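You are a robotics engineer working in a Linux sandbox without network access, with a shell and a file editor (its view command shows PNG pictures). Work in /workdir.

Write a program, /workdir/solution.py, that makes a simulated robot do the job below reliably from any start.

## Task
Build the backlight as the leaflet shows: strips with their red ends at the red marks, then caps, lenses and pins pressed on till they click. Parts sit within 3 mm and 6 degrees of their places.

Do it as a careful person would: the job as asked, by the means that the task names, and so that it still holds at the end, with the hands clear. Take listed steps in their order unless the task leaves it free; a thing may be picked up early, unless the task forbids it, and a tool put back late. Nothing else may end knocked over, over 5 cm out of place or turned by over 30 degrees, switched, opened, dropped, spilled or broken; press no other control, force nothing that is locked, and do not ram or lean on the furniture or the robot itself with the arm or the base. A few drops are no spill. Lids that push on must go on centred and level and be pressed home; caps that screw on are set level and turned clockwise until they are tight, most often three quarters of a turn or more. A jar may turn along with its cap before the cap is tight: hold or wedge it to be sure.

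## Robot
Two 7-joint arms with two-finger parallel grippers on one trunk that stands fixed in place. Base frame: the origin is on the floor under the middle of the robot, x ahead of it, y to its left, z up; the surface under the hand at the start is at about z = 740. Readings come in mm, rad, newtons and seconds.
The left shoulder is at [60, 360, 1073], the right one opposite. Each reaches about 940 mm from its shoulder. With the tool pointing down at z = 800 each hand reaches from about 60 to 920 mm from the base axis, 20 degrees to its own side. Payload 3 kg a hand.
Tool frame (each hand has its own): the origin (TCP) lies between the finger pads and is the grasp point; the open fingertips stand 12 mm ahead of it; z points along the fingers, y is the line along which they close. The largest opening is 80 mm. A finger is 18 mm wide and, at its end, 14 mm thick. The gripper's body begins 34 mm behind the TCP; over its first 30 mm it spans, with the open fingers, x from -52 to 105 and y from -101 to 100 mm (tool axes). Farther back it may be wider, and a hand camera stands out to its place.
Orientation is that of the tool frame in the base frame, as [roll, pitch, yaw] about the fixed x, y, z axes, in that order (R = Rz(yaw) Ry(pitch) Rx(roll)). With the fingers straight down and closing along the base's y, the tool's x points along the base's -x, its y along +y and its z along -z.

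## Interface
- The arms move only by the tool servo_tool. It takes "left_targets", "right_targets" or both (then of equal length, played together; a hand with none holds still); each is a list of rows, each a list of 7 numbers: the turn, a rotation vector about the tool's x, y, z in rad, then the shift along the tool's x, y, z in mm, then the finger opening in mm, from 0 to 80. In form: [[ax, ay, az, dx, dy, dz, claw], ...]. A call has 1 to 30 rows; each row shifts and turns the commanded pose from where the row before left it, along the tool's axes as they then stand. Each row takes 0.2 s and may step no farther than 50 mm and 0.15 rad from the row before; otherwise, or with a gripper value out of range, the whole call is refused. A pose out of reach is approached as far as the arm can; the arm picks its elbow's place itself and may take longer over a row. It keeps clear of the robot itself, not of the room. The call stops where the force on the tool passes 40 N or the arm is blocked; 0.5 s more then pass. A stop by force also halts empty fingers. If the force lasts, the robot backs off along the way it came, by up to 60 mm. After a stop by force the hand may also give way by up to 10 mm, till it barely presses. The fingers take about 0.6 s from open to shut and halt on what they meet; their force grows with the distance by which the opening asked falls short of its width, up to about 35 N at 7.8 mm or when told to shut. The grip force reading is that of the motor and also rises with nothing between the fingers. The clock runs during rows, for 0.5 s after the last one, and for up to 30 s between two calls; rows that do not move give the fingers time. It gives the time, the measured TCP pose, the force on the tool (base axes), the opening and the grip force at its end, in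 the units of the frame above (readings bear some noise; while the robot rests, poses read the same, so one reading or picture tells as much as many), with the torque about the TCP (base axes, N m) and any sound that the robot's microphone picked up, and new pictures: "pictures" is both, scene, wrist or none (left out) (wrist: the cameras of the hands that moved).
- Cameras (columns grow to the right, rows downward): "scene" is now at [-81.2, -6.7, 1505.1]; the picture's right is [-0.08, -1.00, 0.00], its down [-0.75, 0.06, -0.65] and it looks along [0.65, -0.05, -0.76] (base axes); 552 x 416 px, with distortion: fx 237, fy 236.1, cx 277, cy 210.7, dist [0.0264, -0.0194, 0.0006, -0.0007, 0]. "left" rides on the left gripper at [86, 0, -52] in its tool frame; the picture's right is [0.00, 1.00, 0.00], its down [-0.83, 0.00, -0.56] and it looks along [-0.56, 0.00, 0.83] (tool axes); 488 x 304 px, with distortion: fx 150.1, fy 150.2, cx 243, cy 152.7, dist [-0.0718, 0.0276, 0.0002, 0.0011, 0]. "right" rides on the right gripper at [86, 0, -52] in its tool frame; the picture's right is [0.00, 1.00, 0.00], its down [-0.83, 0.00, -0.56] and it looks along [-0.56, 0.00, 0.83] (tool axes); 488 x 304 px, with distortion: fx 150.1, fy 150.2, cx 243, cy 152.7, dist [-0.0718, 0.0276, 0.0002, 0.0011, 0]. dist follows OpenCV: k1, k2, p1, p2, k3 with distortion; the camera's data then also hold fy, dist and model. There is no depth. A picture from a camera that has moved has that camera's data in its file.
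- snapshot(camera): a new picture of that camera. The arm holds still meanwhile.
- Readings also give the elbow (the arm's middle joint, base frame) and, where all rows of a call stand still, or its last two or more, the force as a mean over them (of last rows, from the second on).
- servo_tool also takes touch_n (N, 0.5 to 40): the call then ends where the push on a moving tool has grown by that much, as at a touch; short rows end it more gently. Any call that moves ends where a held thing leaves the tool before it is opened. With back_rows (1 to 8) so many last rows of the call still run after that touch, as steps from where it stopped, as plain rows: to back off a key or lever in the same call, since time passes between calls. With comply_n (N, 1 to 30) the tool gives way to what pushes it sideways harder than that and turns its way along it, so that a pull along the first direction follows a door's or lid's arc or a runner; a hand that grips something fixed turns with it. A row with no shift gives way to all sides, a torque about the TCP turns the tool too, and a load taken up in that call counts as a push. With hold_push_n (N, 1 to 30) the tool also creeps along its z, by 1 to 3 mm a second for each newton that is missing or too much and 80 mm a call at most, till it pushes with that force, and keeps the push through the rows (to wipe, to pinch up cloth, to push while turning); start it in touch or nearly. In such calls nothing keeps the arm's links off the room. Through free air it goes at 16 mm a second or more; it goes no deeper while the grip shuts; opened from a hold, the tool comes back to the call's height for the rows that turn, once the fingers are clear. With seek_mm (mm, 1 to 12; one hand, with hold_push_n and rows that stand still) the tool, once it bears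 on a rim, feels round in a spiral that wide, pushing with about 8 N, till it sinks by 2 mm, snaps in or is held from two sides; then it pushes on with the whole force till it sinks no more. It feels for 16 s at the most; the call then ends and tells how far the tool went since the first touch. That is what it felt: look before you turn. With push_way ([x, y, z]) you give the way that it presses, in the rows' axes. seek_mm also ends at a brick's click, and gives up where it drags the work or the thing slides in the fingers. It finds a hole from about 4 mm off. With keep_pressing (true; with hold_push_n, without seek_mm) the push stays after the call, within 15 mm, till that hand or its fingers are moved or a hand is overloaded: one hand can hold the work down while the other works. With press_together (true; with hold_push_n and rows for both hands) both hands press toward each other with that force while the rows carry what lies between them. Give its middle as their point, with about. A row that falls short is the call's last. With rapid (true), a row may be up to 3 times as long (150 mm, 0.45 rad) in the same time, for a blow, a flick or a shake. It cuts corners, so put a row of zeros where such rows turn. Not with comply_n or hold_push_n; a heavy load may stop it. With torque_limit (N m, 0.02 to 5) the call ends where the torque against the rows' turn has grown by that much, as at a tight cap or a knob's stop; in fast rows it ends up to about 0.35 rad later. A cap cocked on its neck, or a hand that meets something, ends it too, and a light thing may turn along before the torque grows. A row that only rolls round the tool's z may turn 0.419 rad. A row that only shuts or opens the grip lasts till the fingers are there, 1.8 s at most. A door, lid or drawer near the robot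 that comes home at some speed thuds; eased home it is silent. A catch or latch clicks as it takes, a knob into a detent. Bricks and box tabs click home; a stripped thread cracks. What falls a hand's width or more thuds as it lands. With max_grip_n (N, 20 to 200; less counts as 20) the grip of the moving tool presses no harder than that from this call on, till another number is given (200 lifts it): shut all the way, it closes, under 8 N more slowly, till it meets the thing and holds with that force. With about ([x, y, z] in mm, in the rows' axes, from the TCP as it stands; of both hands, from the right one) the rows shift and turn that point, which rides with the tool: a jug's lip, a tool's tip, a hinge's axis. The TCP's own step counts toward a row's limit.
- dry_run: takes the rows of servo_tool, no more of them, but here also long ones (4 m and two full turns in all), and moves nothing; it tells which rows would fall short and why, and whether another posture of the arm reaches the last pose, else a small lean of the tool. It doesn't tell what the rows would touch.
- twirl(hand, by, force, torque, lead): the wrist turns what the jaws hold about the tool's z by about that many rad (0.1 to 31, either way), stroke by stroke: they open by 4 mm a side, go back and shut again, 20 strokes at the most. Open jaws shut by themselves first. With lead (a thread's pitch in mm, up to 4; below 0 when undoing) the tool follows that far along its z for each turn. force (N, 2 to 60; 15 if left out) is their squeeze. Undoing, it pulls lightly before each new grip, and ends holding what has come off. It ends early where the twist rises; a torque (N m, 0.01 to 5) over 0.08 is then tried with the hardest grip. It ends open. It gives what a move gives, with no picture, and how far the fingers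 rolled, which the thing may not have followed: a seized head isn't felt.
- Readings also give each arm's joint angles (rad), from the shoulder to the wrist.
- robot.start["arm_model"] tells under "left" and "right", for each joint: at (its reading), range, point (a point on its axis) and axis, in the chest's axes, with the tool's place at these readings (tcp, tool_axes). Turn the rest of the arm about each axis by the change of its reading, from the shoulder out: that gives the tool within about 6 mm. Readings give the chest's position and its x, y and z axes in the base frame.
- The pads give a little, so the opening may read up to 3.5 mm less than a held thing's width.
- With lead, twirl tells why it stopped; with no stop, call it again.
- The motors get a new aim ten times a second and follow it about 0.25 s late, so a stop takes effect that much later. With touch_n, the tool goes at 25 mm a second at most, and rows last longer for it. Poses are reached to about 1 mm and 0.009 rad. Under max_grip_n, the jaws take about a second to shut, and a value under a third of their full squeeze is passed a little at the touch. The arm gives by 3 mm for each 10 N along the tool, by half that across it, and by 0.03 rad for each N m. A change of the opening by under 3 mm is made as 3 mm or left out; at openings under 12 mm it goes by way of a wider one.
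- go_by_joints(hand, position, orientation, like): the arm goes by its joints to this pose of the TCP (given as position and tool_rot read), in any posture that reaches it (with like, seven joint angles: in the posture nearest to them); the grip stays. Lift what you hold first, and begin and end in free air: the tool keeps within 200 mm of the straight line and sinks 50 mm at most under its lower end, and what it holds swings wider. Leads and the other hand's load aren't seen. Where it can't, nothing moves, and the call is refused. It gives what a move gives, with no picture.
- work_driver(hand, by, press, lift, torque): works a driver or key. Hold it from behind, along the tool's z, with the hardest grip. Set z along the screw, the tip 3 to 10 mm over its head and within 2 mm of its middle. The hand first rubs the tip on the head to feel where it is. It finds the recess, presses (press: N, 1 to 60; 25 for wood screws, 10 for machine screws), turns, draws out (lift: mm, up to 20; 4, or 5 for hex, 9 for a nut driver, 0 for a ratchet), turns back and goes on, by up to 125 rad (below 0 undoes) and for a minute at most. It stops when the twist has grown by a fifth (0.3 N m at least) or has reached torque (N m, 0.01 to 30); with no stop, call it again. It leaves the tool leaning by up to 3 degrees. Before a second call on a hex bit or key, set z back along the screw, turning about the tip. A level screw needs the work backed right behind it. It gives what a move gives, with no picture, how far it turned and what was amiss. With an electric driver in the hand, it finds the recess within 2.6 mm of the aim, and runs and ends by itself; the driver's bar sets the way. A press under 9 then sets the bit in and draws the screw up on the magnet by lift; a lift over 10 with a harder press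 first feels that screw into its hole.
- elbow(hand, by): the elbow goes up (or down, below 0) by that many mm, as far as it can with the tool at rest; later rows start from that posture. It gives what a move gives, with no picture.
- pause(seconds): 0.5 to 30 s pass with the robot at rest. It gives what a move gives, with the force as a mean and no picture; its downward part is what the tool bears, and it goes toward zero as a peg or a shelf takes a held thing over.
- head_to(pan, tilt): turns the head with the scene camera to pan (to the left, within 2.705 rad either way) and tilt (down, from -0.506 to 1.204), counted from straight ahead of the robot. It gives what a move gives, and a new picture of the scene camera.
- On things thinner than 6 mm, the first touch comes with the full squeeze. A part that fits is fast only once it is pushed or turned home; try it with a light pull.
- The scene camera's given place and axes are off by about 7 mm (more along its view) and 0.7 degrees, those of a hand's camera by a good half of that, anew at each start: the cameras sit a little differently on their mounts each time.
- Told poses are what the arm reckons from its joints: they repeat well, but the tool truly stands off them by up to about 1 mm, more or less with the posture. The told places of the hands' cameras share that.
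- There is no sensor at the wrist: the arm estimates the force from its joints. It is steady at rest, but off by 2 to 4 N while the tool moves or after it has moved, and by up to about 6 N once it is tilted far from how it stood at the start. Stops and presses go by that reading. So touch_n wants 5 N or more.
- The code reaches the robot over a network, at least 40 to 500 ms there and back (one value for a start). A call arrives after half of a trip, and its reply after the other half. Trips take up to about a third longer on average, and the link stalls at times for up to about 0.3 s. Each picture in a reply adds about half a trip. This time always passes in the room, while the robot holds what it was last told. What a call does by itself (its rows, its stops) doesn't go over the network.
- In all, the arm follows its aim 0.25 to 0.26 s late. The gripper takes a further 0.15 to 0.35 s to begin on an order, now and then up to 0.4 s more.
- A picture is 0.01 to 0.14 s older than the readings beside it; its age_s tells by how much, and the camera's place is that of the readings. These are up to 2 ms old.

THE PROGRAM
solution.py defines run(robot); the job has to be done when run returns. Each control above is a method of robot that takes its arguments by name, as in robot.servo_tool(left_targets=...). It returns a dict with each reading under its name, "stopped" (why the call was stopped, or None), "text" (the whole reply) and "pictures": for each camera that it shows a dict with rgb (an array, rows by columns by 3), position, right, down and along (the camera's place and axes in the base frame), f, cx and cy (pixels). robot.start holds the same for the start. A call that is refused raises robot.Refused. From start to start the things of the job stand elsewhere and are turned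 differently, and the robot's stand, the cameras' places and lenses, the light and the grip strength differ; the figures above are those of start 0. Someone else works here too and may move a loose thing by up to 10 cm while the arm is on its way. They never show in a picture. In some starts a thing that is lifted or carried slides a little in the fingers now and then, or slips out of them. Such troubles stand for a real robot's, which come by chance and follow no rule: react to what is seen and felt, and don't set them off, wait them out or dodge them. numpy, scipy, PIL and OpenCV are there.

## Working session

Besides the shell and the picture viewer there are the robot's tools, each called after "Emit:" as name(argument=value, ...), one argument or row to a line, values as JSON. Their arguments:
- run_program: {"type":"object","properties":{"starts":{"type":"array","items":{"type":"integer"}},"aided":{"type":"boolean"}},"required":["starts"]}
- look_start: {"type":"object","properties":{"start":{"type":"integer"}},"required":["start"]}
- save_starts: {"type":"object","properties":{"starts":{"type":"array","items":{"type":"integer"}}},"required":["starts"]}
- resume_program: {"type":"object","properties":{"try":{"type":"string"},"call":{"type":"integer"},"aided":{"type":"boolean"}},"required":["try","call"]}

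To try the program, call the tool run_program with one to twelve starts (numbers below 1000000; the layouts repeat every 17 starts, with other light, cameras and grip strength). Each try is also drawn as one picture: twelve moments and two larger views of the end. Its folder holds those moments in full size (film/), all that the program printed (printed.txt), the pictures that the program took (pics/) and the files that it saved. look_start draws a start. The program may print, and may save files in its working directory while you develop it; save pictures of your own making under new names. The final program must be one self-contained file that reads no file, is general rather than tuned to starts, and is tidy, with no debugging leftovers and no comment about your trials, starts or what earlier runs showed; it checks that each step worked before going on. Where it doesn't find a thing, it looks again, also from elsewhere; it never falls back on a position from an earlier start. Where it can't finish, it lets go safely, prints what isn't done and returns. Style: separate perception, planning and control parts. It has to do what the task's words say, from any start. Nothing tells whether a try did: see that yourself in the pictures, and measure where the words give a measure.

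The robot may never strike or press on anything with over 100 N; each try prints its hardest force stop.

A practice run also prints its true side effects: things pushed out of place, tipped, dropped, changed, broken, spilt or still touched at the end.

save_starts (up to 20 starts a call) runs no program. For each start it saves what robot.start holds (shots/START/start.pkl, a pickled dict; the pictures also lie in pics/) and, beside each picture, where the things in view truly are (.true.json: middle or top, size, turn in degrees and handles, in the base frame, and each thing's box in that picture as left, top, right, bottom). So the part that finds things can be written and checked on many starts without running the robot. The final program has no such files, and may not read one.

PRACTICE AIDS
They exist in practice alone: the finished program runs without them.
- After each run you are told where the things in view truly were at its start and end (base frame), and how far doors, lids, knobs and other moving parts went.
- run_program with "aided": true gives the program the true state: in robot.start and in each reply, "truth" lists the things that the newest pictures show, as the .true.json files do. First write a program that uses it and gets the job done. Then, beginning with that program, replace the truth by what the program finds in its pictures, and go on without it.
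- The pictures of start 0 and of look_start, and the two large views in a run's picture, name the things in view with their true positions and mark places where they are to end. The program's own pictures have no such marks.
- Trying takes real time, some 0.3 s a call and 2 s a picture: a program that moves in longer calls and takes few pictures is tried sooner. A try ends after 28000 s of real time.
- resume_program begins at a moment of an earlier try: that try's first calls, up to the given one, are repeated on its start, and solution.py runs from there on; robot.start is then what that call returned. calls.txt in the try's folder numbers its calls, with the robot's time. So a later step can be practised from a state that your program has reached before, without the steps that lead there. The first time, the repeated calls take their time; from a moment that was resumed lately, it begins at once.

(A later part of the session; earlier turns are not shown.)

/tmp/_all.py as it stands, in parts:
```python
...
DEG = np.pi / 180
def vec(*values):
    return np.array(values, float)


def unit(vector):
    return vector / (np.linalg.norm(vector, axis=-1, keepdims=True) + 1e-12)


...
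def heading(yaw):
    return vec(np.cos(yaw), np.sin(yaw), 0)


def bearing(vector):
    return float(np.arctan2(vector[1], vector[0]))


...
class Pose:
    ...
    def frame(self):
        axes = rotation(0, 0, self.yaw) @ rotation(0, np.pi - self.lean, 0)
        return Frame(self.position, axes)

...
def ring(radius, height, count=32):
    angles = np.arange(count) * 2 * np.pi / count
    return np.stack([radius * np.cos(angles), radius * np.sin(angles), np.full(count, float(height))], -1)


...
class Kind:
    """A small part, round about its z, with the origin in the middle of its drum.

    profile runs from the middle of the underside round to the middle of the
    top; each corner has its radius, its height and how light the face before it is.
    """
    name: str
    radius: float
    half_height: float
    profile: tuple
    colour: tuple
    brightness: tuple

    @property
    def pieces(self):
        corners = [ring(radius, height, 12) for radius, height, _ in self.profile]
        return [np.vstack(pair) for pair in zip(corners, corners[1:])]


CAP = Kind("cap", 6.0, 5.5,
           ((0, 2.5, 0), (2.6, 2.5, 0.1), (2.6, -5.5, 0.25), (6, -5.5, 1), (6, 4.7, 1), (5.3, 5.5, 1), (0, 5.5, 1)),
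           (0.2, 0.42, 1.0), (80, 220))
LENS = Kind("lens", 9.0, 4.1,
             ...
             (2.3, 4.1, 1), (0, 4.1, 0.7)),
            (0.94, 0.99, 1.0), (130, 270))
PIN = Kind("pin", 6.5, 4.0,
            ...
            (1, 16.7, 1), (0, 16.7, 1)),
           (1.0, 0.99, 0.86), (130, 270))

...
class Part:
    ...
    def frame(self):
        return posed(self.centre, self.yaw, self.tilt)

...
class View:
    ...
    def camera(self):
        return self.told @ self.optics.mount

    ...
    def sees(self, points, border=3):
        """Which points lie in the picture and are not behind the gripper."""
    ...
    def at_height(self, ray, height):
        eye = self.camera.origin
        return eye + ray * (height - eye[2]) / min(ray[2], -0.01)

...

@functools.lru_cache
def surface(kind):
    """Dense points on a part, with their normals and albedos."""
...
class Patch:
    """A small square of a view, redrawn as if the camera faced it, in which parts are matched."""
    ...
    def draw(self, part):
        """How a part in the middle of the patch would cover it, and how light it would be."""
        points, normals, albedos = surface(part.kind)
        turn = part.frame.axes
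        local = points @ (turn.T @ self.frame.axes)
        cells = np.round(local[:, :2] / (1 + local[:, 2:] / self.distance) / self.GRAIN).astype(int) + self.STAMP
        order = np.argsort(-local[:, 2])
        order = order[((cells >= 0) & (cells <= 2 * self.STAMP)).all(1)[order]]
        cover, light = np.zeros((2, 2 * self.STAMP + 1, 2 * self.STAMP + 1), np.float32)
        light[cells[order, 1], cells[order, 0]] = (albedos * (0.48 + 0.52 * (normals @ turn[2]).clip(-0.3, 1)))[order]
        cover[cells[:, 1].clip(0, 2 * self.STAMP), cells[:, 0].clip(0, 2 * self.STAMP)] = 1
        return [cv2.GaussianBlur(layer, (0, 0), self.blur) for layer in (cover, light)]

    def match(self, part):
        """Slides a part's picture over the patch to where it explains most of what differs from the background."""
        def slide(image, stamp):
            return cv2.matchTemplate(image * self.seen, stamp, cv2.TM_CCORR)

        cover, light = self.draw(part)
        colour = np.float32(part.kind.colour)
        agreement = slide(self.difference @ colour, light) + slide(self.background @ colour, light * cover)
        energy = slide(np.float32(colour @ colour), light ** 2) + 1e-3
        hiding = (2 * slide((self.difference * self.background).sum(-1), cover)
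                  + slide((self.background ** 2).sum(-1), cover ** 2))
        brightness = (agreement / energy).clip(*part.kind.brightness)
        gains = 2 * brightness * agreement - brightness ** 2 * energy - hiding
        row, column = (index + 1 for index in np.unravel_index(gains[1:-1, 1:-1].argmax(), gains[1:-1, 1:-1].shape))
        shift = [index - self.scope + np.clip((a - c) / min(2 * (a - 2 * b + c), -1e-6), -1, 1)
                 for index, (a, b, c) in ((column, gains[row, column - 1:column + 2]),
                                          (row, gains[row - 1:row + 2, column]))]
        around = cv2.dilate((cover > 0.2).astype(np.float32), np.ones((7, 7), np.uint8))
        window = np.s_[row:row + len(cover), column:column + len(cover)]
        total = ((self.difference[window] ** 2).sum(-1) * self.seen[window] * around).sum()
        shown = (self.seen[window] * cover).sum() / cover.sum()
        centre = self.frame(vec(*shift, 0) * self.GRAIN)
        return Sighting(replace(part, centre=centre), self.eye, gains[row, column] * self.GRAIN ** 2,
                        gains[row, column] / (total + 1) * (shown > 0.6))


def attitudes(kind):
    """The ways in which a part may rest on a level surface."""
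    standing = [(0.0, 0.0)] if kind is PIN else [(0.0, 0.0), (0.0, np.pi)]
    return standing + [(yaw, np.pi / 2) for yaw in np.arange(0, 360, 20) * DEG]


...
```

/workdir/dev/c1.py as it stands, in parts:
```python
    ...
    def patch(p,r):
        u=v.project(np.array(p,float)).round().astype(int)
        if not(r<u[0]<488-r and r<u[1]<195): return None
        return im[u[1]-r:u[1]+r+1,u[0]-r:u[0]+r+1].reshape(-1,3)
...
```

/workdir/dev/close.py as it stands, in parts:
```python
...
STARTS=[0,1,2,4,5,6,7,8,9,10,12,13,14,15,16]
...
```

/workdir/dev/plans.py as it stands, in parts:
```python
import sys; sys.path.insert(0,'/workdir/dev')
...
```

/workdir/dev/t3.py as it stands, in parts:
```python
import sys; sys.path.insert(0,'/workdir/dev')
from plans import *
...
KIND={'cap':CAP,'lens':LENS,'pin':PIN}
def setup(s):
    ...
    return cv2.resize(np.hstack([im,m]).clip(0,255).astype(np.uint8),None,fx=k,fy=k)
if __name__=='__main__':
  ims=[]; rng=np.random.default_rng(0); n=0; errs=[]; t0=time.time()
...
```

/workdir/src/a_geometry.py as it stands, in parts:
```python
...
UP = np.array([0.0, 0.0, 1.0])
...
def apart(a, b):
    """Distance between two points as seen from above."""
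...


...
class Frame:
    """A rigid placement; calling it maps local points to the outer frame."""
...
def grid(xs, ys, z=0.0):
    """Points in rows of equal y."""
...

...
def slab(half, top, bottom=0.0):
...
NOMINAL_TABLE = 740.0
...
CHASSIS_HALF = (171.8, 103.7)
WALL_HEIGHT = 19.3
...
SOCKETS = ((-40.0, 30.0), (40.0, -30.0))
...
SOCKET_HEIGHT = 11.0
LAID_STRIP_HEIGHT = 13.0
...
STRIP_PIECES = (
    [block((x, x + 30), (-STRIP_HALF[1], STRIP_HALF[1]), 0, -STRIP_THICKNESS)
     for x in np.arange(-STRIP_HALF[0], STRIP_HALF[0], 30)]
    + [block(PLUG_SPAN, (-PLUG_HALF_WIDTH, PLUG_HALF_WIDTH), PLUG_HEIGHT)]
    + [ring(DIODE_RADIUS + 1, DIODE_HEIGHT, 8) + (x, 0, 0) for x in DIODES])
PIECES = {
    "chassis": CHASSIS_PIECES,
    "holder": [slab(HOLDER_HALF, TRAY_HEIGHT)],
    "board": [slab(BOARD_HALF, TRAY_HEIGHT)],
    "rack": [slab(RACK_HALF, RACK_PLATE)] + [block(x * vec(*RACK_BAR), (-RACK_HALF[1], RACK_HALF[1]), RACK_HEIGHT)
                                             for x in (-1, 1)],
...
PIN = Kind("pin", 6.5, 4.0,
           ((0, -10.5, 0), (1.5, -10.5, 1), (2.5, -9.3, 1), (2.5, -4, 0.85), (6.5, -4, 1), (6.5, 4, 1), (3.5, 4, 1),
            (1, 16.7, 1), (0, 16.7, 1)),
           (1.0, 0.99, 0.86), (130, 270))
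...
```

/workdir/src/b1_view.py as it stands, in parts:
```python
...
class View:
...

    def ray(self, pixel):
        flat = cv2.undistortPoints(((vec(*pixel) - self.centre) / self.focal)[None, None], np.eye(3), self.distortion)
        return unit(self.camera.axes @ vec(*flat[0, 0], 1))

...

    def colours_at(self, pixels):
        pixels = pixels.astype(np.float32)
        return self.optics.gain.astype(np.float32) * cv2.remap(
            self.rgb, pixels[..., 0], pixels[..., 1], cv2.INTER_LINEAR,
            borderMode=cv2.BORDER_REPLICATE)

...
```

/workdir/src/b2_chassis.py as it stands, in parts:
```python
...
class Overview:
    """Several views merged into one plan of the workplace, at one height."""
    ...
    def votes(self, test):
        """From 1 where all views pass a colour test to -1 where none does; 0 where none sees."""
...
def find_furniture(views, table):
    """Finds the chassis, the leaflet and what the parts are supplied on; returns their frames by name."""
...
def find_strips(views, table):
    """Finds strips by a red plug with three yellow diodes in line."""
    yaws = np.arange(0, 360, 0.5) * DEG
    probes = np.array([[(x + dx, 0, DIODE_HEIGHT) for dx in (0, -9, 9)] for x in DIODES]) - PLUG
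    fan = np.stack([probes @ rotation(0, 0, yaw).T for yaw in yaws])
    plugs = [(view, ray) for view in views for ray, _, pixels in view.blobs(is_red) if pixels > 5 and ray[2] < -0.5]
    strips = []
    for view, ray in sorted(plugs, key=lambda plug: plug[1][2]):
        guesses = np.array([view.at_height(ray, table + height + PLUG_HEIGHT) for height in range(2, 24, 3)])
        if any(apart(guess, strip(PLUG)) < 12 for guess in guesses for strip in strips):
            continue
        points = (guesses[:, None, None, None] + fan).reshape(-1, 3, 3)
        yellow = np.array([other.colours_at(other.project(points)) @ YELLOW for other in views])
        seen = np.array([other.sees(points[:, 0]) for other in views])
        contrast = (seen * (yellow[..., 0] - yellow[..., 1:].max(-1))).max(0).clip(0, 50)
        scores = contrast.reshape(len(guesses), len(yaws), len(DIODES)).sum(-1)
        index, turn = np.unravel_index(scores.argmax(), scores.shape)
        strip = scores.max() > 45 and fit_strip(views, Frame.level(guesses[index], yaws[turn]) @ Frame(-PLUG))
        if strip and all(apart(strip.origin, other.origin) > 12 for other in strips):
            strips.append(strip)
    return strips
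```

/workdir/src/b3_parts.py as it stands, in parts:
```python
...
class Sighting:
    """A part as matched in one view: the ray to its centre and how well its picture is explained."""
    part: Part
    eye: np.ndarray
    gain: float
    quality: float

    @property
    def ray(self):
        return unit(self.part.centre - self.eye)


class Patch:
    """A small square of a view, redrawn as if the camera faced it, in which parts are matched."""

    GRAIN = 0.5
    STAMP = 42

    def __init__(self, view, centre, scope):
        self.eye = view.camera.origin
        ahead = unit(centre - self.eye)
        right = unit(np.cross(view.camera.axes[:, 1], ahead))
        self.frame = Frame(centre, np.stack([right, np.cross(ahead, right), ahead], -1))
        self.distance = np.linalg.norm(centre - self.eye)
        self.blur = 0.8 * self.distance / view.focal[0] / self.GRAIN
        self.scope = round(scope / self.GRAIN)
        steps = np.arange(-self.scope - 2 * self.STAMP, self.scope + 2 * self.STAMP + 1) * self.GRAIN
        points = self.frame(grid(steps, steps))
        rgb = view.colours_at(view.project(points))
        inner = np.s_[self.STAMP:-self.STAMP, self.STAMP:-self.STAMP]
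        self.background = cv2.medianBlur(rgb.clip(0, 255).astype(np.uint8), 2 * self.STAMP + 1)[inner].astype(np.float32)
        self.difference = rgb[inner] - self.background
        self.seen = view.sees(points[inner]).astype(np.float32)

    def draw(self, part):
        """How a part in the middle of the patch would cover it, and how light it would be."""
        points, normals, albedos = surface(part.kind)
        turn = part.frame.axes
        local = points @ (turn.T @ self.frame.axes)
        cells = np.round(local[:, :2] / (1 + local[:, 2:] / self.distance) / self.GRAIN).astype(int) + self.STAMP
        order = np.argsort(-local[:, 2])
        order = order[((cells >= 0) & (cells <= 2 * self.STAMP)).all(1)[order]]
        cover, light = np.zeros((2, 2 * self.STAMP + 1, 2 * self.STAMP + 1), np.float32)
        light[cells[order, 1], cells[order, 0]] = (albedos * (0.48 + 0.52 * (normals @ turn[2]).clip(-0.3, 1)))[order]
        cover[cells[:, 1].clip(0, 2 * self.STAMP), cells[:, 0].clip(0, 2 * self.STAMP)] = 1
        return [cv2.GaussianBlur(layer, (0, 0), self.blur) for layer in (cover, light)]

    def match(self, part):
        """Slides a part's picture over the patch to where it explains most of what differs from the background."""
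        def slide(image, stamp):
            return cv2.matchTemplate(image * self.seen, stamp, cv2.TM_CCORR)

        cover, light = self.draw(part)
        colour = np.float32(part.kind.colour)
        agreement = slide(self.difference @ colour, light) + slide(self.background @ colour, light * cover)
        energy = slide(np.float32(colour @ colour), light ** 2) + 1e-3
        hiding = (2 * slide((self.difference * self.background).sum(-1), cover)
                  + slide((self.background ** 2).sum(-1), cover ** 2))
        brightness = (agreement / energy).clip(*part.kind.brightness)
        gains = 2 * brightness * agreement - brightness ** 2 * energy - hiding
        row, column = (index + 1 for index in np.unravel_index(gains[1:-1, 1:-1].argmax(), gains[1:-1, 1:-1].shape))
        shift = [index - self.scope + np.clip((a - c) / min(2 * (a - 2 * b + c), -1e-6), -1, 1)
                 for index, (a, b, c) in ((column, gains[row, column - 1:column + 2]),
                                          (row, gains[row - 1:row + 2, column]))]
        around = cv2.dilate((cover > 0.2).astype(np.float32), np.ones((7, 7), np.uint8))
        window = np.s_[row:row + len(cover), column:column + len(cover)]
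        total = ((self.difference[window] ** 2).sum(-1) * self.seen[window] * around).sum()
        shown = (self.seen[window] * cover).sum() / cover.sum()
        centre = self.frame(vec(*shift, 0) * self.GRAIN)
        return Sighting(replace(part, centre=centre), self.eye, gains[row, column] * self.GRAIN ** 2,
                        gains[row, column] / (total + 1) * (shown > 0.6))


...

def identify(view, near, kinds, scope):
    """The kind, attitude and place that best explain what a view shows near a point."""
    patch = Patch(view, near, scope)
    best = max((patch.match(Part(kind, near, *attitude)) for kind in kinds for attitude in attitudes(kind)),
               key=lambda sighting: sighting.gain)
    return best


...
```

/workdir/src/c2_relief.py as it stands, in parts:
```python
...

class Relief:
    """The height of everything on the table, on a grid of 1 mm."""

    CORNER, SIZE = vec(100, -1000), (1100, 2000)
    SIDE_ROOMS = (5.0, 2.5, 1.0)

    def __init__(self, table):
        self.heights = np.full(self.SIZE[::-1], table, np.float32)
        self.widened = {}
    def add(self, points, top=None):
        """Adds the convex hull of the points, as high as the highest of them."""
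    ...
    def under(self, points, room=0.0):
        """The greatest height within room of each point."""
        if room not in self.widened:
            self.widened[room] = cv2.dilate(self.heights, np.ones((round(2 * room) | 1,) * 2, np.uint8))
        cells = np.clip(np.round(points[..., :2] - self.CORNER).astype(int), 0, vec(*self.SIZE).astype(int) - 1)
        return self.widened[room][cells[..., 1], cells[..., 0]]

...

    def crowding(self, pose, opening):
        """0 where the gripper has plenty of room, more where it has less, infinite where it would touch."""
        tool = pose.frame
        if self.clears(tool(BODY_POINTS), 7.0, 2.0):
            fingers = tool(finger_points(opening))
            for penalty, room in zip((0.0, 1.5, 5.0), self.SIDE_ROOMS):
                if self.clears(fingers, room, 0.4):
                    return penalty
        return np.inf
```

View /workdir/v/a.png

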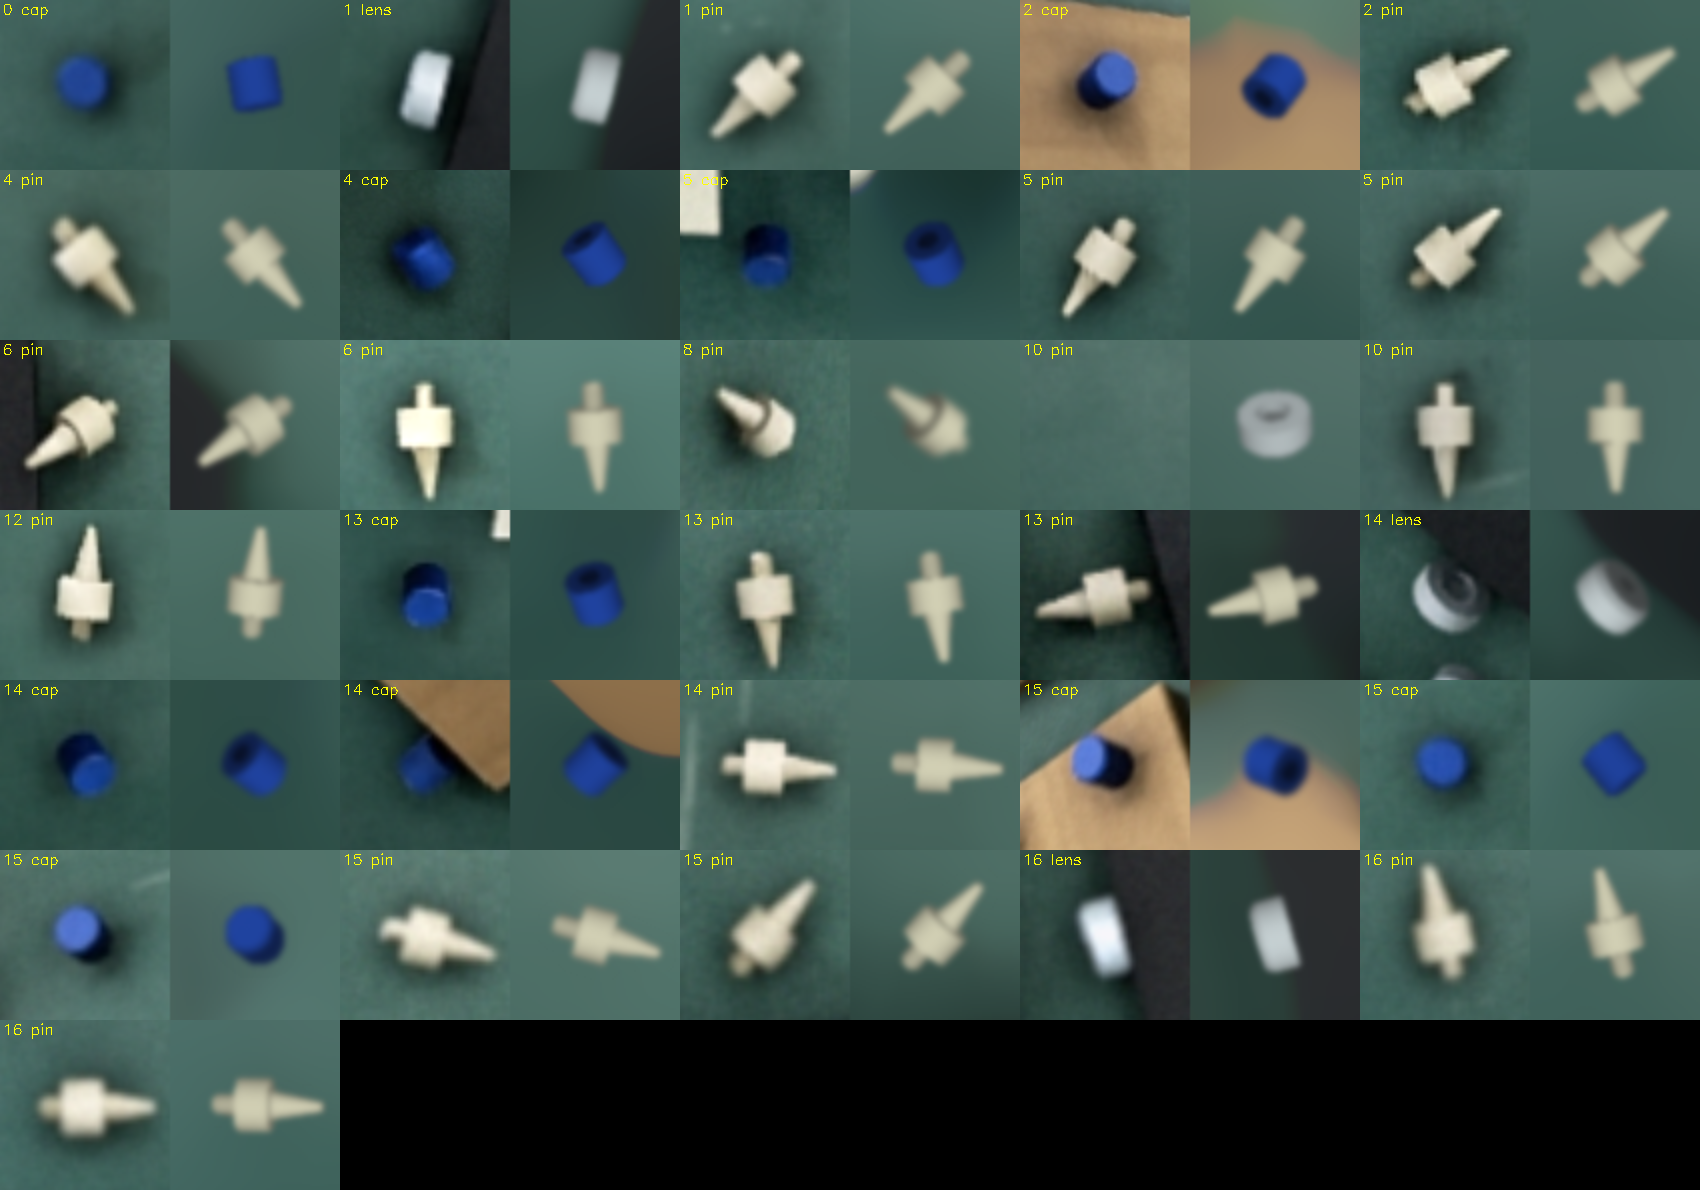

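```bash
cd /workdir; python3 - <<'E'
p='src/b3_parts.py'; s=open(p).read()
s=s.replace('''        light[cells[order, 1], cells[order, 0]] = (albedos * (0.48 + 0.52 * (normals @ turn[2]).clip(-0.3, 1)))[order]
        cover[cells[:, 1].clip(0, 2 * self.STAMP), cells[:, 0].clip(0, 2 * self.STAMP)] = 1
''','''        shades = albedos * np.interp(normals @ turn[2], (-1, 0, 1), (0.1, part.kind.side_light, 1))
        light[cells[order, 1], cells[order, 0]] = shades[order]
        cover[cells[order, 1], cells[order, 0]] = 1
        foot = -part.clearance * self.frame.axes[2, :2] * 0.6 / self.GRAIN
        shadow = cv2.warpAffine(cv2.GaussianBlur(cover, (0, 0), 3 / self.GRAIN), np.c_[np.eye(2), foot], cover.shape)
        cover = np.maximum(cover, SHADOW[0] * shadow)
''')
s=s.replace("around = cv2.dilate((cover > 0.2)","around = cv2.dilate((light > 0.1)").replace("(self.seen[window] * cover).sum() / cover.sum()","(self.seen[window] * light).sum() / light.sum()")
s=s.replace("@functools.lru_cache\ndef surface","SHADOW=[.6]\n@functools.lru_cache\ndef surface")
open(p,'w').write(s)
p='src/a_geometry.py'; s=open(p).read()
s=s.replace("    brightness: tuple\n","    brightness: tuple\n    side_light: float\n").replace("(0.2, 0.42, 1.0), (80, 220))","(0.24, 0.45, 1.0), (80, 230), 0.3)").replace("1.0), (130, 270))","1.0), (130, 270), 0.42)").replace("0.86), (130, 270))","0.88), (130, 270), 0.55)")
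open(p,'w').write(s)
E
cat > dev/t4.py <<'E'
import sys; sys.path.insert(0,'/workdir/dev')
from t3 import *
import _all
def cases(kinds,maxd=260,maxang=58):
  out=[]
  for s in STARTS:
    V,T=setup(s)
    for t in T:
        kind=KIND.get(t['name'].split()[-1])
        if kind not in kinds: continue
        c=vec(*t['centre'])
        cand=sorted((-unit(v.camera.origin-c)[2]+np.linalg.norm(v.camera.origin-c)/300,k) for k,v in V.items() if v.sees(c+ring(14,0,8),8).all() and np.linalg.norm(v.camera.origin-c)<maxd and unit(v.camera.origin-c)[2]>np.cos(maxang*DEG))
        for _,k in cand[:2]: out.append((s,t,kind,V[k],Patch(V[k],c,3)))
  return out
if __name__=='__main__':
  kind=KIND[sys.argv[1]]; C=cases([kind],210)
  print(len(C))
  for sh in (0,.5,.8):
   for side in (.22,.32,.45):
    _all.SHADOW[0]=sh; k2=replace(kind,side_light=side); M=[];Q=[];E=[]
    for s,t,_,v,p in C:
        c=vec(*t['centre']); G=[p.match(Part(k2,c,*a)) for a in attitudes(k2)[:2]+attitudes(k2)[2::2]]
        ok=[g for g in G if abs(g.part.tilt/DEG-t['tilt'])<30]; no=[g for g in G if abs(g.part.tilt/DEG-t['tilt'])>=30]
        b=max(ok,key=lambda g:g.gain); M.append(1-max(g.gain for g in no)/b.gain); Q.append(b.quality); e=(v.at_height(b.ray,c[2])-c); E.append(e@heading(bearing(b.ray)))
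    print(sh,side,'margin',np.sort(M)[:8].round(3)*100,np.median(M).round(3),'q',np.percentile(Q,[0,5,50]),'bias',np.mean(E).round(2),np.std(E).round(2))
E
python3 dev/t4.py cap & python3 dev/t4.py lens > /tmp/l.txt; wait; cat /tmp/l.txt
```

```text
43
0 0.22 margin [-10.4  -4.6  -4.5  -3.5  -3.4  -3.4  -3.2  -2.7] 0.013 q [0.55 0.69 0.84] bias -0.19 0.72
0 0.32 margin [-3.2 -2.8 -2.2 -2.1 -1.1 -1.  -0.8 -0.5] 0.018 q [0.53 0.71 0.83] bias -0.15 0.73
0 0.45 margin [-2.4 -1.3 -1.3  0.1  0.2  0.3  0.3  0.3] 0.014 q [0.49 0.66 0.81] bias -0.09 0.77
0.5 0.22 margin [-15.3  -7.4  -5.3  -5.2  -4.7  -4.7  -4.6  -3.7] 0.002 q [0.45 0.71 0.9 ] bias 0.06 0.73
0.5 0.32 margin [-3.8 -2.5 -2.5 -2.3 -2.2 -2.  -1.7 -1.6] 0.009 q [0.45 0.75 0.9 ] bias 0.15 0.76
0.5 0.45 margin [-2.  -1.8 -1.4 -1.1 -1.  -0.6 -0.5 -0.2] 0.012 q [0.43 0.73 0.89] bias 0.25 0.79
0.8 0.22 margin [-20.8 -14.5 -10.1  -8.4  -7.1  -6.5  -6.   -5.9] -0.002 q [0.35 0.71 0.91] bias 0.23 0.79
0.8 0.32 margin [-8.6 -8.4 -5.3 -3.5 -3.1 -2.8 -2.8 -2.5] 0.004 q [0.36 0.71 0.92] bias 0.34 0.83
0.8 0.45 margin [-3.9 -2.8 -2.5 -2.4 -2.1 -1.7 -1.4 -1.3] 0.005 q [0.36 0.7  0.9 ] bias 0.48 0.89
110
0 0.22 margin [0.2 1.5 2.  2.1 2.1 2.2 2.2 2.3] 0.059 q [0.88 0.92 0.96] bias -0.11 0.86
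0 0.32 margin [0.4 1.5 1.5 1.8 2.  2.1 2.2 2.2] 0.053 q [0.87 0.91 0.96] bias 0.05 0.86
0 0.45 margin [1.1 1.3 1.4 2.  2.  2.  2.2 2.3] 0.047 q [0.79 0.86 0.95] bias 0.27 0.86
0.5 0.22 margin [0.2 1.3 1.8 1.9 1.9 1.9 2.1 2.1] 0.056 q [0.88 0.92 0.97] bias -0.08 0.86
0.5 0.32 margin [0.3 1.3 1.4 1.4 1.9 2.  2.1 2.1] 0.051 q [0.87 0.93 0.97] bias 0.09 0.86
0.5 0.45 margin [1.  1.1 1.4 1.8 1.9 2.  2.2 2.2] 0.045 q [0.81 0.88 0.97] bias 0.31 0.87
0.8 0.22 margin [0.1 1.2 1.7 1.7 1.8 1.8 2.1 2.1] 0.056 q [0.88 0.92 0.97] bias -0.05 0.87
0.8 0.32 margin [0.3 1.1 1.2 1.3 1.8 1.9 1.9 2. ] 0.049 q [0.87 0.93 0.98] bias 0.11 0.86
0.8 0.45 margin [1.  1.  1.4 1.7 1.9 2.  2.1 2.1] 0.044 q [0.81 0.89 0.97] bias 0.33 0.87
```

```bash
cd /workdir; cat > /tmp/q.py <<'E'
import sys; sys.path.insert(0,'/workdir/dev')
from t4 import *
import _all,copy
C=cases([CAP],260,60)
groups={}
for c in C: groups.setdefault((c[0],tuple(c[1]['centre'])),[]).append(c)
print(len(groups),sum(len(g)>1 for g in groups.values()))
for lam in (0,.7):
  for sh in (0,.4):
   for side in (.35,.45):
    _all.SHADOW[0]=sh; M1=[];M2=[]
    for g in groups.values():
        t=g[0][1]; c=vec(*t['centre']); G=[]
        for _,_,_,v,p in g:
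            p=copy.copy(p); b=unit(np.median(p.background.reshape(-1,3),0)); M=np.float32(np.eye(3)-lam*np.outer(b,b))
            p.background=p.background@M; p.difference=p.difference@M
            k2=replace(CAP,side_light=side,colour=tuple(vec(*CAP.colour)@M))
            _all.surface.cache_clear() if 0 else 0
            A=attitudes(k2)[:2]+attitudes(k2)[2::2]
            G.append([p.match(Part(k2,c,*a)).gain for a in A])
        G=np.array(G); ok=np.array([abs(a[1]/DEG-t['tilt'])<30 for a in A])
        f=lambda x:1-x[~ok].max()/x[ok].max()
        M1.append(f(G[0])); 
        if len(g)>1: M2.append(f(G.sum(0)))
    print(lam,sh,side,'one',np.sort(M1)[:6]*100,np.median(M1).round(3),'two',np.sort(M2)[:6]*100,np.median(M2).round(3))
E
python3 /tmp/q.py
```

```text
38 6
0 0 0.35 one [-3.07 -2.   -1.72 -1.59 -0.5  -0.37] 0.017 two [ 2.1   3.52  4.13  4.15  4.59 31.69] 0.041
0 0 0.45 one [-2.36 -1.33 -1.29  0.18  0.29  0.3 ] 0.013 two [ 2.15  3.3   3.32  3.78  5.1  26.86] 0.036
0 0.4 0.35 one [-2.67 -2.33 -1.68 -1.65 -1.41 -1.28] 0.011 two [ 0.4   3.07  3.14  3.45  4.47 35.32] 0.033
0 0.4 0.45 one [-2.2  -1.49 -1.22 -0.93 -0.62 -0.34] 0.008 two [ 0.3   2.9   3.31  3.42  3.45 30.17] 0.034
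0.7 0 0.35 one [-1.28  0.37  0.41  1.03  1.16  1.16] 0.02 two [ 1.43  1.65  1.95  2.35  2.67 21.36] 0.021
0.7 0 0.45 one [0.05 0.95 1.04 1.11 1.13 1.15] 0.019 two [ 1.66  1.79  2.    2.39  2.69 21.29] 0.022
0.7 0.4 0.35 one [-1.14  0.34  0.38  0.57  0.78  1.07] 0.018 two [ 1.38  1.47  2.02  2.29  2.59 25.16] 0.022
0.7 0.4 0.45 one [-0.03  0.57  0.85  0.89  1.08  1.1 ] 0.018 two [ 1.71  1.8   1.92  2.39  2.59 24.26] 0.022
```

```bash
cd /workdir; python3 - <<'E'
p='src/a_geometry.py'; s=open(p).read()
s=s.replace("(80, 230), 0.3)","(80, 230), 0.42)").replace("1.0), (130, 270), 0.42)","1.0), (130, 270), 0.34)").replace("(130, 270), 0.55)","(130, 270), 0.5)")
open(p,'w').write(s)
p='src/b1_view.py'; s=open(p).read()
a=s.index('    def ray(self, pixel):'); b=s.index('    def colours_at(self')
s=s[:a]+'''    @property
    def rays(self):
        """The direction of every pixel."""
        height, width, _ = self.rgb.shape
        flat = (grid(range(width), range(height))[..., :2] - self.centre) / self.focal
        flat = cv2.undistortPoints(flat.reshape(-1, 1, 2), np.eye(3), self.distortion).reshape(height, width, 2)
        return unit(np.dstack([flat, np.ones((height, width))]) @ self.camera.axes.T)

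    def at_height(self, rays, height):
        eye = self.camera.origin
        return eye + rays * (height - eye[2]) / np.minimum(rays[..., 2:], -0.01)

    def blobs(self, test, rays, allowed=True):
        """The mean ray and the number of pixels of each region that passes a colour test."""
        mask = test(self.rgb * self.optics.gain) & allowed & (rays[..., 2] < -0.45)
        count, labels = cv2.connectedComponents(mask.astype(np.uint8))
        sums = np.stack([np.bincount(labels[mask], rays[mask][:, k], count) for k in range(3)], -1)
        return list(zip(unit(sums), np.bincount(labels[mask], minlength=count)))[1:]

'''+s[b:]
open(p,'w').write(s)
p='src/b2_chassis.py'; s=open(p).read()
s=s.replace("for ray, _, pixels in view.blobs(is_red) if pixels > 5 and ray[2] < -0.5]","for ray, pixels in view.blobs(is_red, view.rays) if pixels > 5]")
open(p,'w').write(s)

p='src/b3_parts.py'; s=open(p).read()
s=s.replace("SHADOW=[.6]\n","")
a=s.index("        foot = -part.clearance"); b=s.index("        return [cv2.GaussianBlur(layer")
s=s[:a]+s[b:]
s=s.replace("def __init__(self, view, centre, scope):\n        self.eye = view.camera.origin","def __init__(self, view, part, scope):\n        centre, self.eye = part.centre, view.camera.origin")
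s=s.replace('''        self.background = cv2.medianBlur(rgb.clip(0, 255).astype(np.uint8), 2 * self.STAMP + 1)[inner].astype(np.float32)
        self.difference = rgb[inner] - self.background
''','''        background = cv2.medianBlur(rgb.clip(0, 255).astype(np.uint8), 2 * self.STAMP + 1)[inner]
        # A cap is told by its hue, so what a shadow could do to the background counts for less.
        shadow = unit(np.median(background, axis=(0, 1)))
        self.metric = np.float32(np.eye(3) - (0.7 if part.kind is CAP else 0) * np.outer(shadow, shadow))
        self.background = background @ self.metric
        self.difference = rgb[inner] @ self.metric - self.background
''')
s=s.replace("colour = np.float32(part.kind.colour)","colour = np.float32(part.kind.colour) @ self.metric")
a=s.index("def identify(")
s=s[:a]+'''def identify(views, guess, scope):
    """Finds the kind and attitude that best explain what all the views show near a guess.

    Returns a sighting for each view.
    """
    patches = [Patch(view, guess, scope) for view in views]

    def best_of(trials):
        return max(([patch.match(trial) for patch in patches] for trial in trials),
                   key=lambda sightings: sum(sighting.gain for sighting in sightings))

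    kinds = [CAP] if guess.kind is CAP else [LENS, PIN]
    best = best_of(Part(kind, guess.centre, *attitude) for kind in kinds for attitude in attitudes(kind))
    if best[0].part.tilt == np.pi / 2:
        for name, step in (("yaw", 6), ("tilt", 15), ("yaw", 3), ("tilt", 5), ("yaw", 1.5)):
            part = best[0].part
            best = best_of(replace(part, **{name: getattr(part, name) + k * step * DEG}) for k in (0, -1, 1, -2, 2))
    return best


def triangulate(sightings, height, doubt):
    """The point nearest to all the rays, given that it lies about that high."""
    normal, moment = np.outer(UP, UP) / doubt ** 2, UP * height / doubt ** 2
    for sighting in sightings:
        across = np.eye(3) - np.outer(sighting.ray, sighting.ray)
        weight = (250 / np.linalg.norm(sighting.part.centre - sighting.eye)) ** 2
        normal, moment = normal + weight * across, moment + weight * across @ sighting.eye
    return np.linalg.solve(normal, moment)
'''
open(p,'w').write(s)

p='src/c2_relief.py'; s=open(p).read()
a=s.index('class Relief:'); b=s.index('    def crowding')
rel=s[a:b]
open('src/c2_relief.py','w').write(s[:a].rstrip()+'\n')
E
cat > src/b4_scene.py <<'E'


# =============================================================================
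# Perception: what is known to be where
# =============================================================================

class Relief:
    """The height of some things on the table, on a grid of 1 mm."""

    CORNER, SIZE = vec(100, -900), (1100, 1800)

    def __init__(self, table, pieces):
        """Each convex piece counts as high as its highest point."""
        self.heights = np.full(self.SIZE[::-1], table, np.float32)
        self.widened = {}
        for points in sorted(pieces, key=lambda piece: piece[:, 2].max()):
            hull = cv2.convexHull(np.round(points[:, :2] - self.CORNER).astype(np.int32))
            cv2.fillConvexPoly(self.heights, hull, max(table, float(points[:, 2].max())))

    def under(self, points, room=0):
        """The greatest height within room of each point."""
        if room not in self.widened:
            disc = cv2.getStructuringElement(cv2.MORPH_ELLIPSE if room < 8 else cv2.MORPH_RECT, (2 * room + 1,) * 2)
            self.widened[room] = cv2.dilate(self.heights, disc)
        cells = np.clip(np.round(points[..., :2] - self.CORNER), 0, vec(*self.SIZE) - 1).astype(int)
        return self.widened[room][cells[..., 1], cells[..., 0]]

    def clears(self, points, room, headroom):
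        return bool((points[:, 2] - self.under(points, room)).min() >= headroom)


@dataclass(eq=False)
class Seat:
    """A place in the chassis for a strip (kind None) or a part: where its origin belongs."""
    kind: Kind
    point: np.ndarray
    filled: bool = False

    def __str__(self):
        return f"{self.kind.name if self.kind else 'strip'} at ({self.point[0]:.0f}, {self.point[1]:.0f})"


class Scene:
    """The things on the table as last seen, and which seats are filled."""

    def __init__(self):
        self.table = NOMINAL_TABLE
        self.furniture, self.strips, self.parts = {}, [], []
        self.bare_table = np.zeros((0, 3))
        self.seats = (
            [Seat(None, vec(0, y, LAID_STRIP_HEIGHT)) for y in RIB_ROWS]
            + [Seat(kind, vec(x, y, LAID_STRIP_HEIGHT + kind.half_height))
               for kind, xs in ((CAP, STRIP_HOLES), (LENS, DIODES)) for y in RIB_ROWS for x in xs]
            + [Seat(PIN, vec(x, y, SOCKET_HEIGHT + PIN.half_height)) for x, y in SOCKETS])

    @property
    def chassis(self):
        return self.furniture["chassis"]

    def open_seats(self, kind):
        return [seat for seat in self.seats if seat.kind is kind and not seat.filled]

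    def loose(self, kind):
        return self.strips if kind is None else [part for part in self.parts if part.kind is kind]

    def pieces(self, without=None, parts=True):
        things = [(frame, PIECES[name]) for name, frame in self.furniture.items()]
        things += [(self.chassis @ Frame(seat.point), seat.kind.pieces if seat.kind else STRIP_PIECES)
                   for seat in self.seats if seat.filled]
        things += [(strip, STRIP_PIECES) for strip in self.strips if strip is not without]
        things += [(part.frame, part.kind.pieces) for part in self.parts if parts and part is not without]
        return [frame(piece) for frame, pieces in things for piece in pieces]

    def ground(self):
        """What parts may rest on."""
        return Relief(self.table, self.pieces(parts=False))

    def survey(self, views):
        """Takes stock of everything from views that cover the table."""
        self.furniture.update(find_furniture(views, self.table))
        if "chassis" not in self.furniture:
            return
        laid = [self.chassis(seat.point) for seat in self.seats if seat.kind is None and seat.filled]
        self.strips = [strip for strip in find_strips(views, self.table)
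                       if all(apart(strip.origin, place) > 6 for place in laid)]
        self.parts = self.find_parts(views)
        overview = Overview(views, self.table)
        green = cv2.medianBlur((overview.votes(is_table) > 0).astype(np.uint8), 7)
        inland = cv2.erode(green, np.ones((21, 21), np.uint8), borderValue=0) > 0
        self.bare_table = overview.points[::5, ::5][inland[::5, ::5]]

    def spots(self, view, ground):
        """Guesses at the blue and the pale parts in one view."""
        leaflet = [self.furniture["leaflet"](piece * (1, 1.1, 1)) for piece in PIECES["leaflet"]
                   if "leaflet" in self.furniture]
        pale = [self.chassis(slab(CHASSIS_HALF, WALL_HEIGHT))] + [
            strip(piece) for strip in self.strips for piece in STRIP_PIECES]
        rays = view.rays
        heights = self.table + vec(0.5, 5, 10, 15, 19, 25, 60, 120, 190, 250)
        samples = np.array([view.at_height(rays, height) for height in heights if height < view.camera.origin[2]])
        free = view.sees(samples[0], border=1)
        for kind, test, screens in ((CAP, is_blue, leaflet), (LENS, is_pale, leaflet + pale)):
            screened = (Relief(self.table, screens).under(samples, 2) > samples[..., 2]).any(0)
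            for ray, pixels in view.blobs(test, rays, free & ~screened):
                path = view.at_height(ray, self.table + np.arange(40.0, 4, -1)[:, None])
                centre = path[np.argmax(path[:, 2] <= ground.under(path) + 5)]
                area = pixels * (np.linalg.norm(centre - view.camera.origin) / view.focal[0]) ** 2
                if pixels > 3 and 35 < area < 1500 and 200 < centre[0] < 1100 and abs(centre[1]) < 780:
                    yield Part(kind, centre)

    def find_parts(self, views):
        """The loose parts that the views show, each as told by the view that shows it best."""
        ground = self.ground()
        guesses = [(view, guess) for view in views for guess in self.spots(view, ground)]
        guesses.sort(key=lambda pair: np.sum((pair[0].camera.origin - pair[1].centre) ** 2 * (3, 3, 1)))
        known = [Part(seat.kind, self.chassis(seat.point)) for seat in self.seats if seat.kind and seat.filled]
        parts = []
        for view, guess in guesses:
            if not any(self.shows_same(view, guess, other) for other in known + parts):
                sighting, = identify([view], guess, 7)
                part = self.settle([sighting], ground)
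                if sighting.quality > 0.45 and not any(self.shows_same(view, part, other) for other in known + parts):
                    parts.append(part)
        return parts

    @staticmethod
    def shows_same(view, part, other):
        offset = np.cross(other.centre - part.centre, unit(part.centre - view.camera.origin))
        return (part.kind is CAP) == (other.kind is CAP) and np.linalg.norm(offset) < other.kind.radius + 6

    def settle(self, sightings, ground):
        """The part that the sightings show, at the height that suits what it rests on."""
        part = sightings[0].part
        centre = triangulate(sightings, part.centre[2], 5.0)
        supports = np.unique(ground.under(centre + np.vstack([ring(3, 0, 8), ring(0, 0, 1)])))
        height = min(supports + part.clearance, key=lambda z: abs(z - centre[2]))
        crossing = min(a.ray @ b.ray for a in sightings for b in sightings) < np.cos(20 * DEG)
        return replace(part, centre=triangulate(sightings, height, 5.0 if crossing and abs(height - centre[2]) > 3 else 0.6))
E
cat > dev/t5.py <<'E'
import sys; sys.path.insert(0,'/workdir/dev')
from t3 import *
for s in map(int,sys.argv[1:]) if sys.argv[1:] else STARTS:
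    V,T=setup(s); t0=time.time()
    S=[V[1,'left'],V[2,'left'],V[3,'right'],V[4,'right'],V[5,'left']]
    sc=Scene(); sc.survey(S); T=[t for t in T if t['name'].split()[-1] in KIND]; o=[]; used=set()
    for p in sc.parts:
        i=min(range(len(T)),key=lambda i:apart(T[i]['centre'],p.centre)); t=T[i]; d=np.linalg.norm(t['centre']-p.centre)
        if d>9: o.append(f'FALSE {p.kind.name} {p.centre.round()} d{d:.0f}'); continue
        used.add(i)
        if p.kind.name!=t['name'].split()[-1] or abs(p.tilt/DEG-t['tilt'])>35 or d>5: o.append(f"[{t['name'].split()[-1]} {t['tilt']} as {p.kind.name} {p.tilt/DEG:.0f} d{d:.0f}]")
    print(s,len(sc.parts),*o,'MISSED',[(t['name'],t['centre']) for i,t in enumerate(T) if i not in used],len(sc.bare_table),round(time.time()-t0,1),flush=True)
E
python3 dev/t5.py 0 1 2 4 5 6 7 8 > /tmp/a.txt 2>&1 & python3 dev/t5.py 9 10 12 13 14 15 16; wait; cat /tmp/a.txt
```

```text
9 21 [cap 0 as cap 90 d1] [cap 0 as cap 90 d1] [cap 0 as cap 80 d2] [lens 0 as lens 180 d2] [cap 0 as cap 95 d2] [lens 0 as lens 180 d1] [lens 0 as lens 180 d2] FALSE pin [463. 667. 748.] d387 FALSE pin [ 688. -295.  766.] d129 FALSE pin [ 472. -341.  766.] d103 FALSE cap [408. 728. 748.] d468 MISSED [] 1023 17.0
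10 18 [lens 0 as lens 180 d1] [cap 0 as cap 110 d4] [cap 0 as cap 90 d3] FALSE pin [ 601. -177.  767.] d213 MISSED [] 930 11.2
12 20 [cap 0 as cap 110 d3] [cap 0 as cap 85 d2] [cap 0 as cap 90 d1] [cap 0 as cap 90 d1] [lens 0 as lens 180 d1] [cap 0 as cap 95 d2] [lens 0 as lens 180 d1] FALSE pin [ 843. -207.  747.] d181 FALSE lens [ 842. -160.  749.] d224 FALSE pin [468. 725. 747.] d360 MISSED [] 1018 15.5
13 20 [cap 0 as cap 115 d3] [cap 0 as cap 85 d2] FALSE pin [ 554. -311.  767.] d78 FALSE pin [ 582. -310.  767.] d98 FALSE cap [410. 776. 746.] d500 MISSED [] 1046 16.8
14 19 [lens 0 as lens 180 d1] [cap 85 as cap 0 d1] [lens 0 as lens 180 d1] [cap 0 as cap 85 d2] FALSE pin [ 647. -288.  766.] d165 FALSE cap [523. 776. 748.] d396 MISSED [] 928 13.4
15 20 [cap 0 as cap 90 d1] [lens 0 as lens 180 d1] [cap 0 as cap 95 d2] [lens 0 as lens 180 d1] FALSE pin [ 600. -227.  768.] d148 FALSE pin [ 572. -264.  767.] d107 FALSE pin [ 577. -313.  767.] d61 MISSED [] 1015 17.2
16 22 [lens 0 as lens 180 d1] [cap 0 as cap 95 d3] [cap 0 as cap 80 d2] FALSE pin [ 569. -225.  767.] d150 FALSE pin [ 585. -307.  767.] d72 FALSE pin [ 706. -308.  767.] d94 FALSE cap [409. 773. 748.] d447 FALSE cap [432. 777. 748.] d436 MISSED [] 1046 18.2
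0 19 [cap 0 as cap 90 d2] [cap 0 as cap 90 d1] [cap 0 as cap 90 d1] [lens 0 as lens 180 d1] [cap 0 as cap 90 d1] [lens 0 as lens 180 d2] FALSE pin [ 584. -224.  767.] d172 [cap 0 as cap 90 d2] FALSE pin [467. 726. 747.] d432 MISSED [] 1076 14.3
1 18 [cap 0 as cap 90 d1] [lens 0 as lens 180 d3] [lens 0 as lens 180 d2] FALSE pin [467. 727. 747.] d356 FALSE cap [409. 775. 747.] d429 MISSED [('diode lens', [892.0, 254.0, 744.0])] 1048 12.8
2 20 [cap 180 as cap 90 d1] [lens 0 as lens 180 d1] [lens 0 as lens 180 d1] [cap 0 as cap 90 d2] [lens 0 as lens 180 d1] FALSE pin [ 578. -309.  767.] d100 FALSE cap [407. 778. 746.] d506 [cap 0 as lens 105 d6] MISSED [] 1168 14.1
4 18 FALSE lens [492. 104. 749.] d10 [cap 0 as cap 90 d2] [lens 0 as lens 180 d1] [cap 0 as cap 95 d2] [pin 90 as pin 95 d5] FALSE cap [473. 731. 748.] d430 MISSED [('support pin', [485.0, 110.0, 746.0])] 943 18.2
5 19 [cap 0 as cap 90 d2] FALSE lens [685. 232. 744.] d13 [cap 0 as cap 90 d3] [cap 0 as cap 90 d3] FALSE cap [410. 773. 748.] d493 FALSE pin [ 481. -406.  760.] d26 MISSED [('diode lens', [683.0, 238.0, 756.0])] 1127 15.3
6 18 [pin 64 as pin 85 d5] [pin 90 as pin 90 d5] FALSE pin [467. 724. 747.] d355 MISSED [] 975 14.5
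7 18 [lens 0 as lens 180 d2] [lens 0 as lens 180 d2] [lens 0 as lens 180 d2] [lens 0 as lens 180 d2] FALSE pin [467. 648. 747.] d403 MISSED [] 1042 12.9
8 28 FALSE pin [ 527. -368.  760.] d47 [cap 0 as cap 90 d1] [lens 0 as lens 180 d1] [pin 90 as lens 90 d8] [lens 0 as lens 180 d1] [lens 0 as lens 180 d1] FALSE pin [ 451. -174.  768.] d191 FALSE pin [ 665. -158.  767.] d188 FALSE pin [ 536. -170.  767.] d165 FALSE pin [467. 727. 747.] d341 FALSE lens [509. 673. 749.] d273 FALSE pin [ 554. -251.  768.] d83 FALSE pin [ 513. -255.  768.] d91 FALSE pin [ 643. -161.  768.] d193 FALSE pin [ 475. -257.  767.] d113 FALSE cap [438. 778. 748.] d399 MISSED [] 1006 18.4
```

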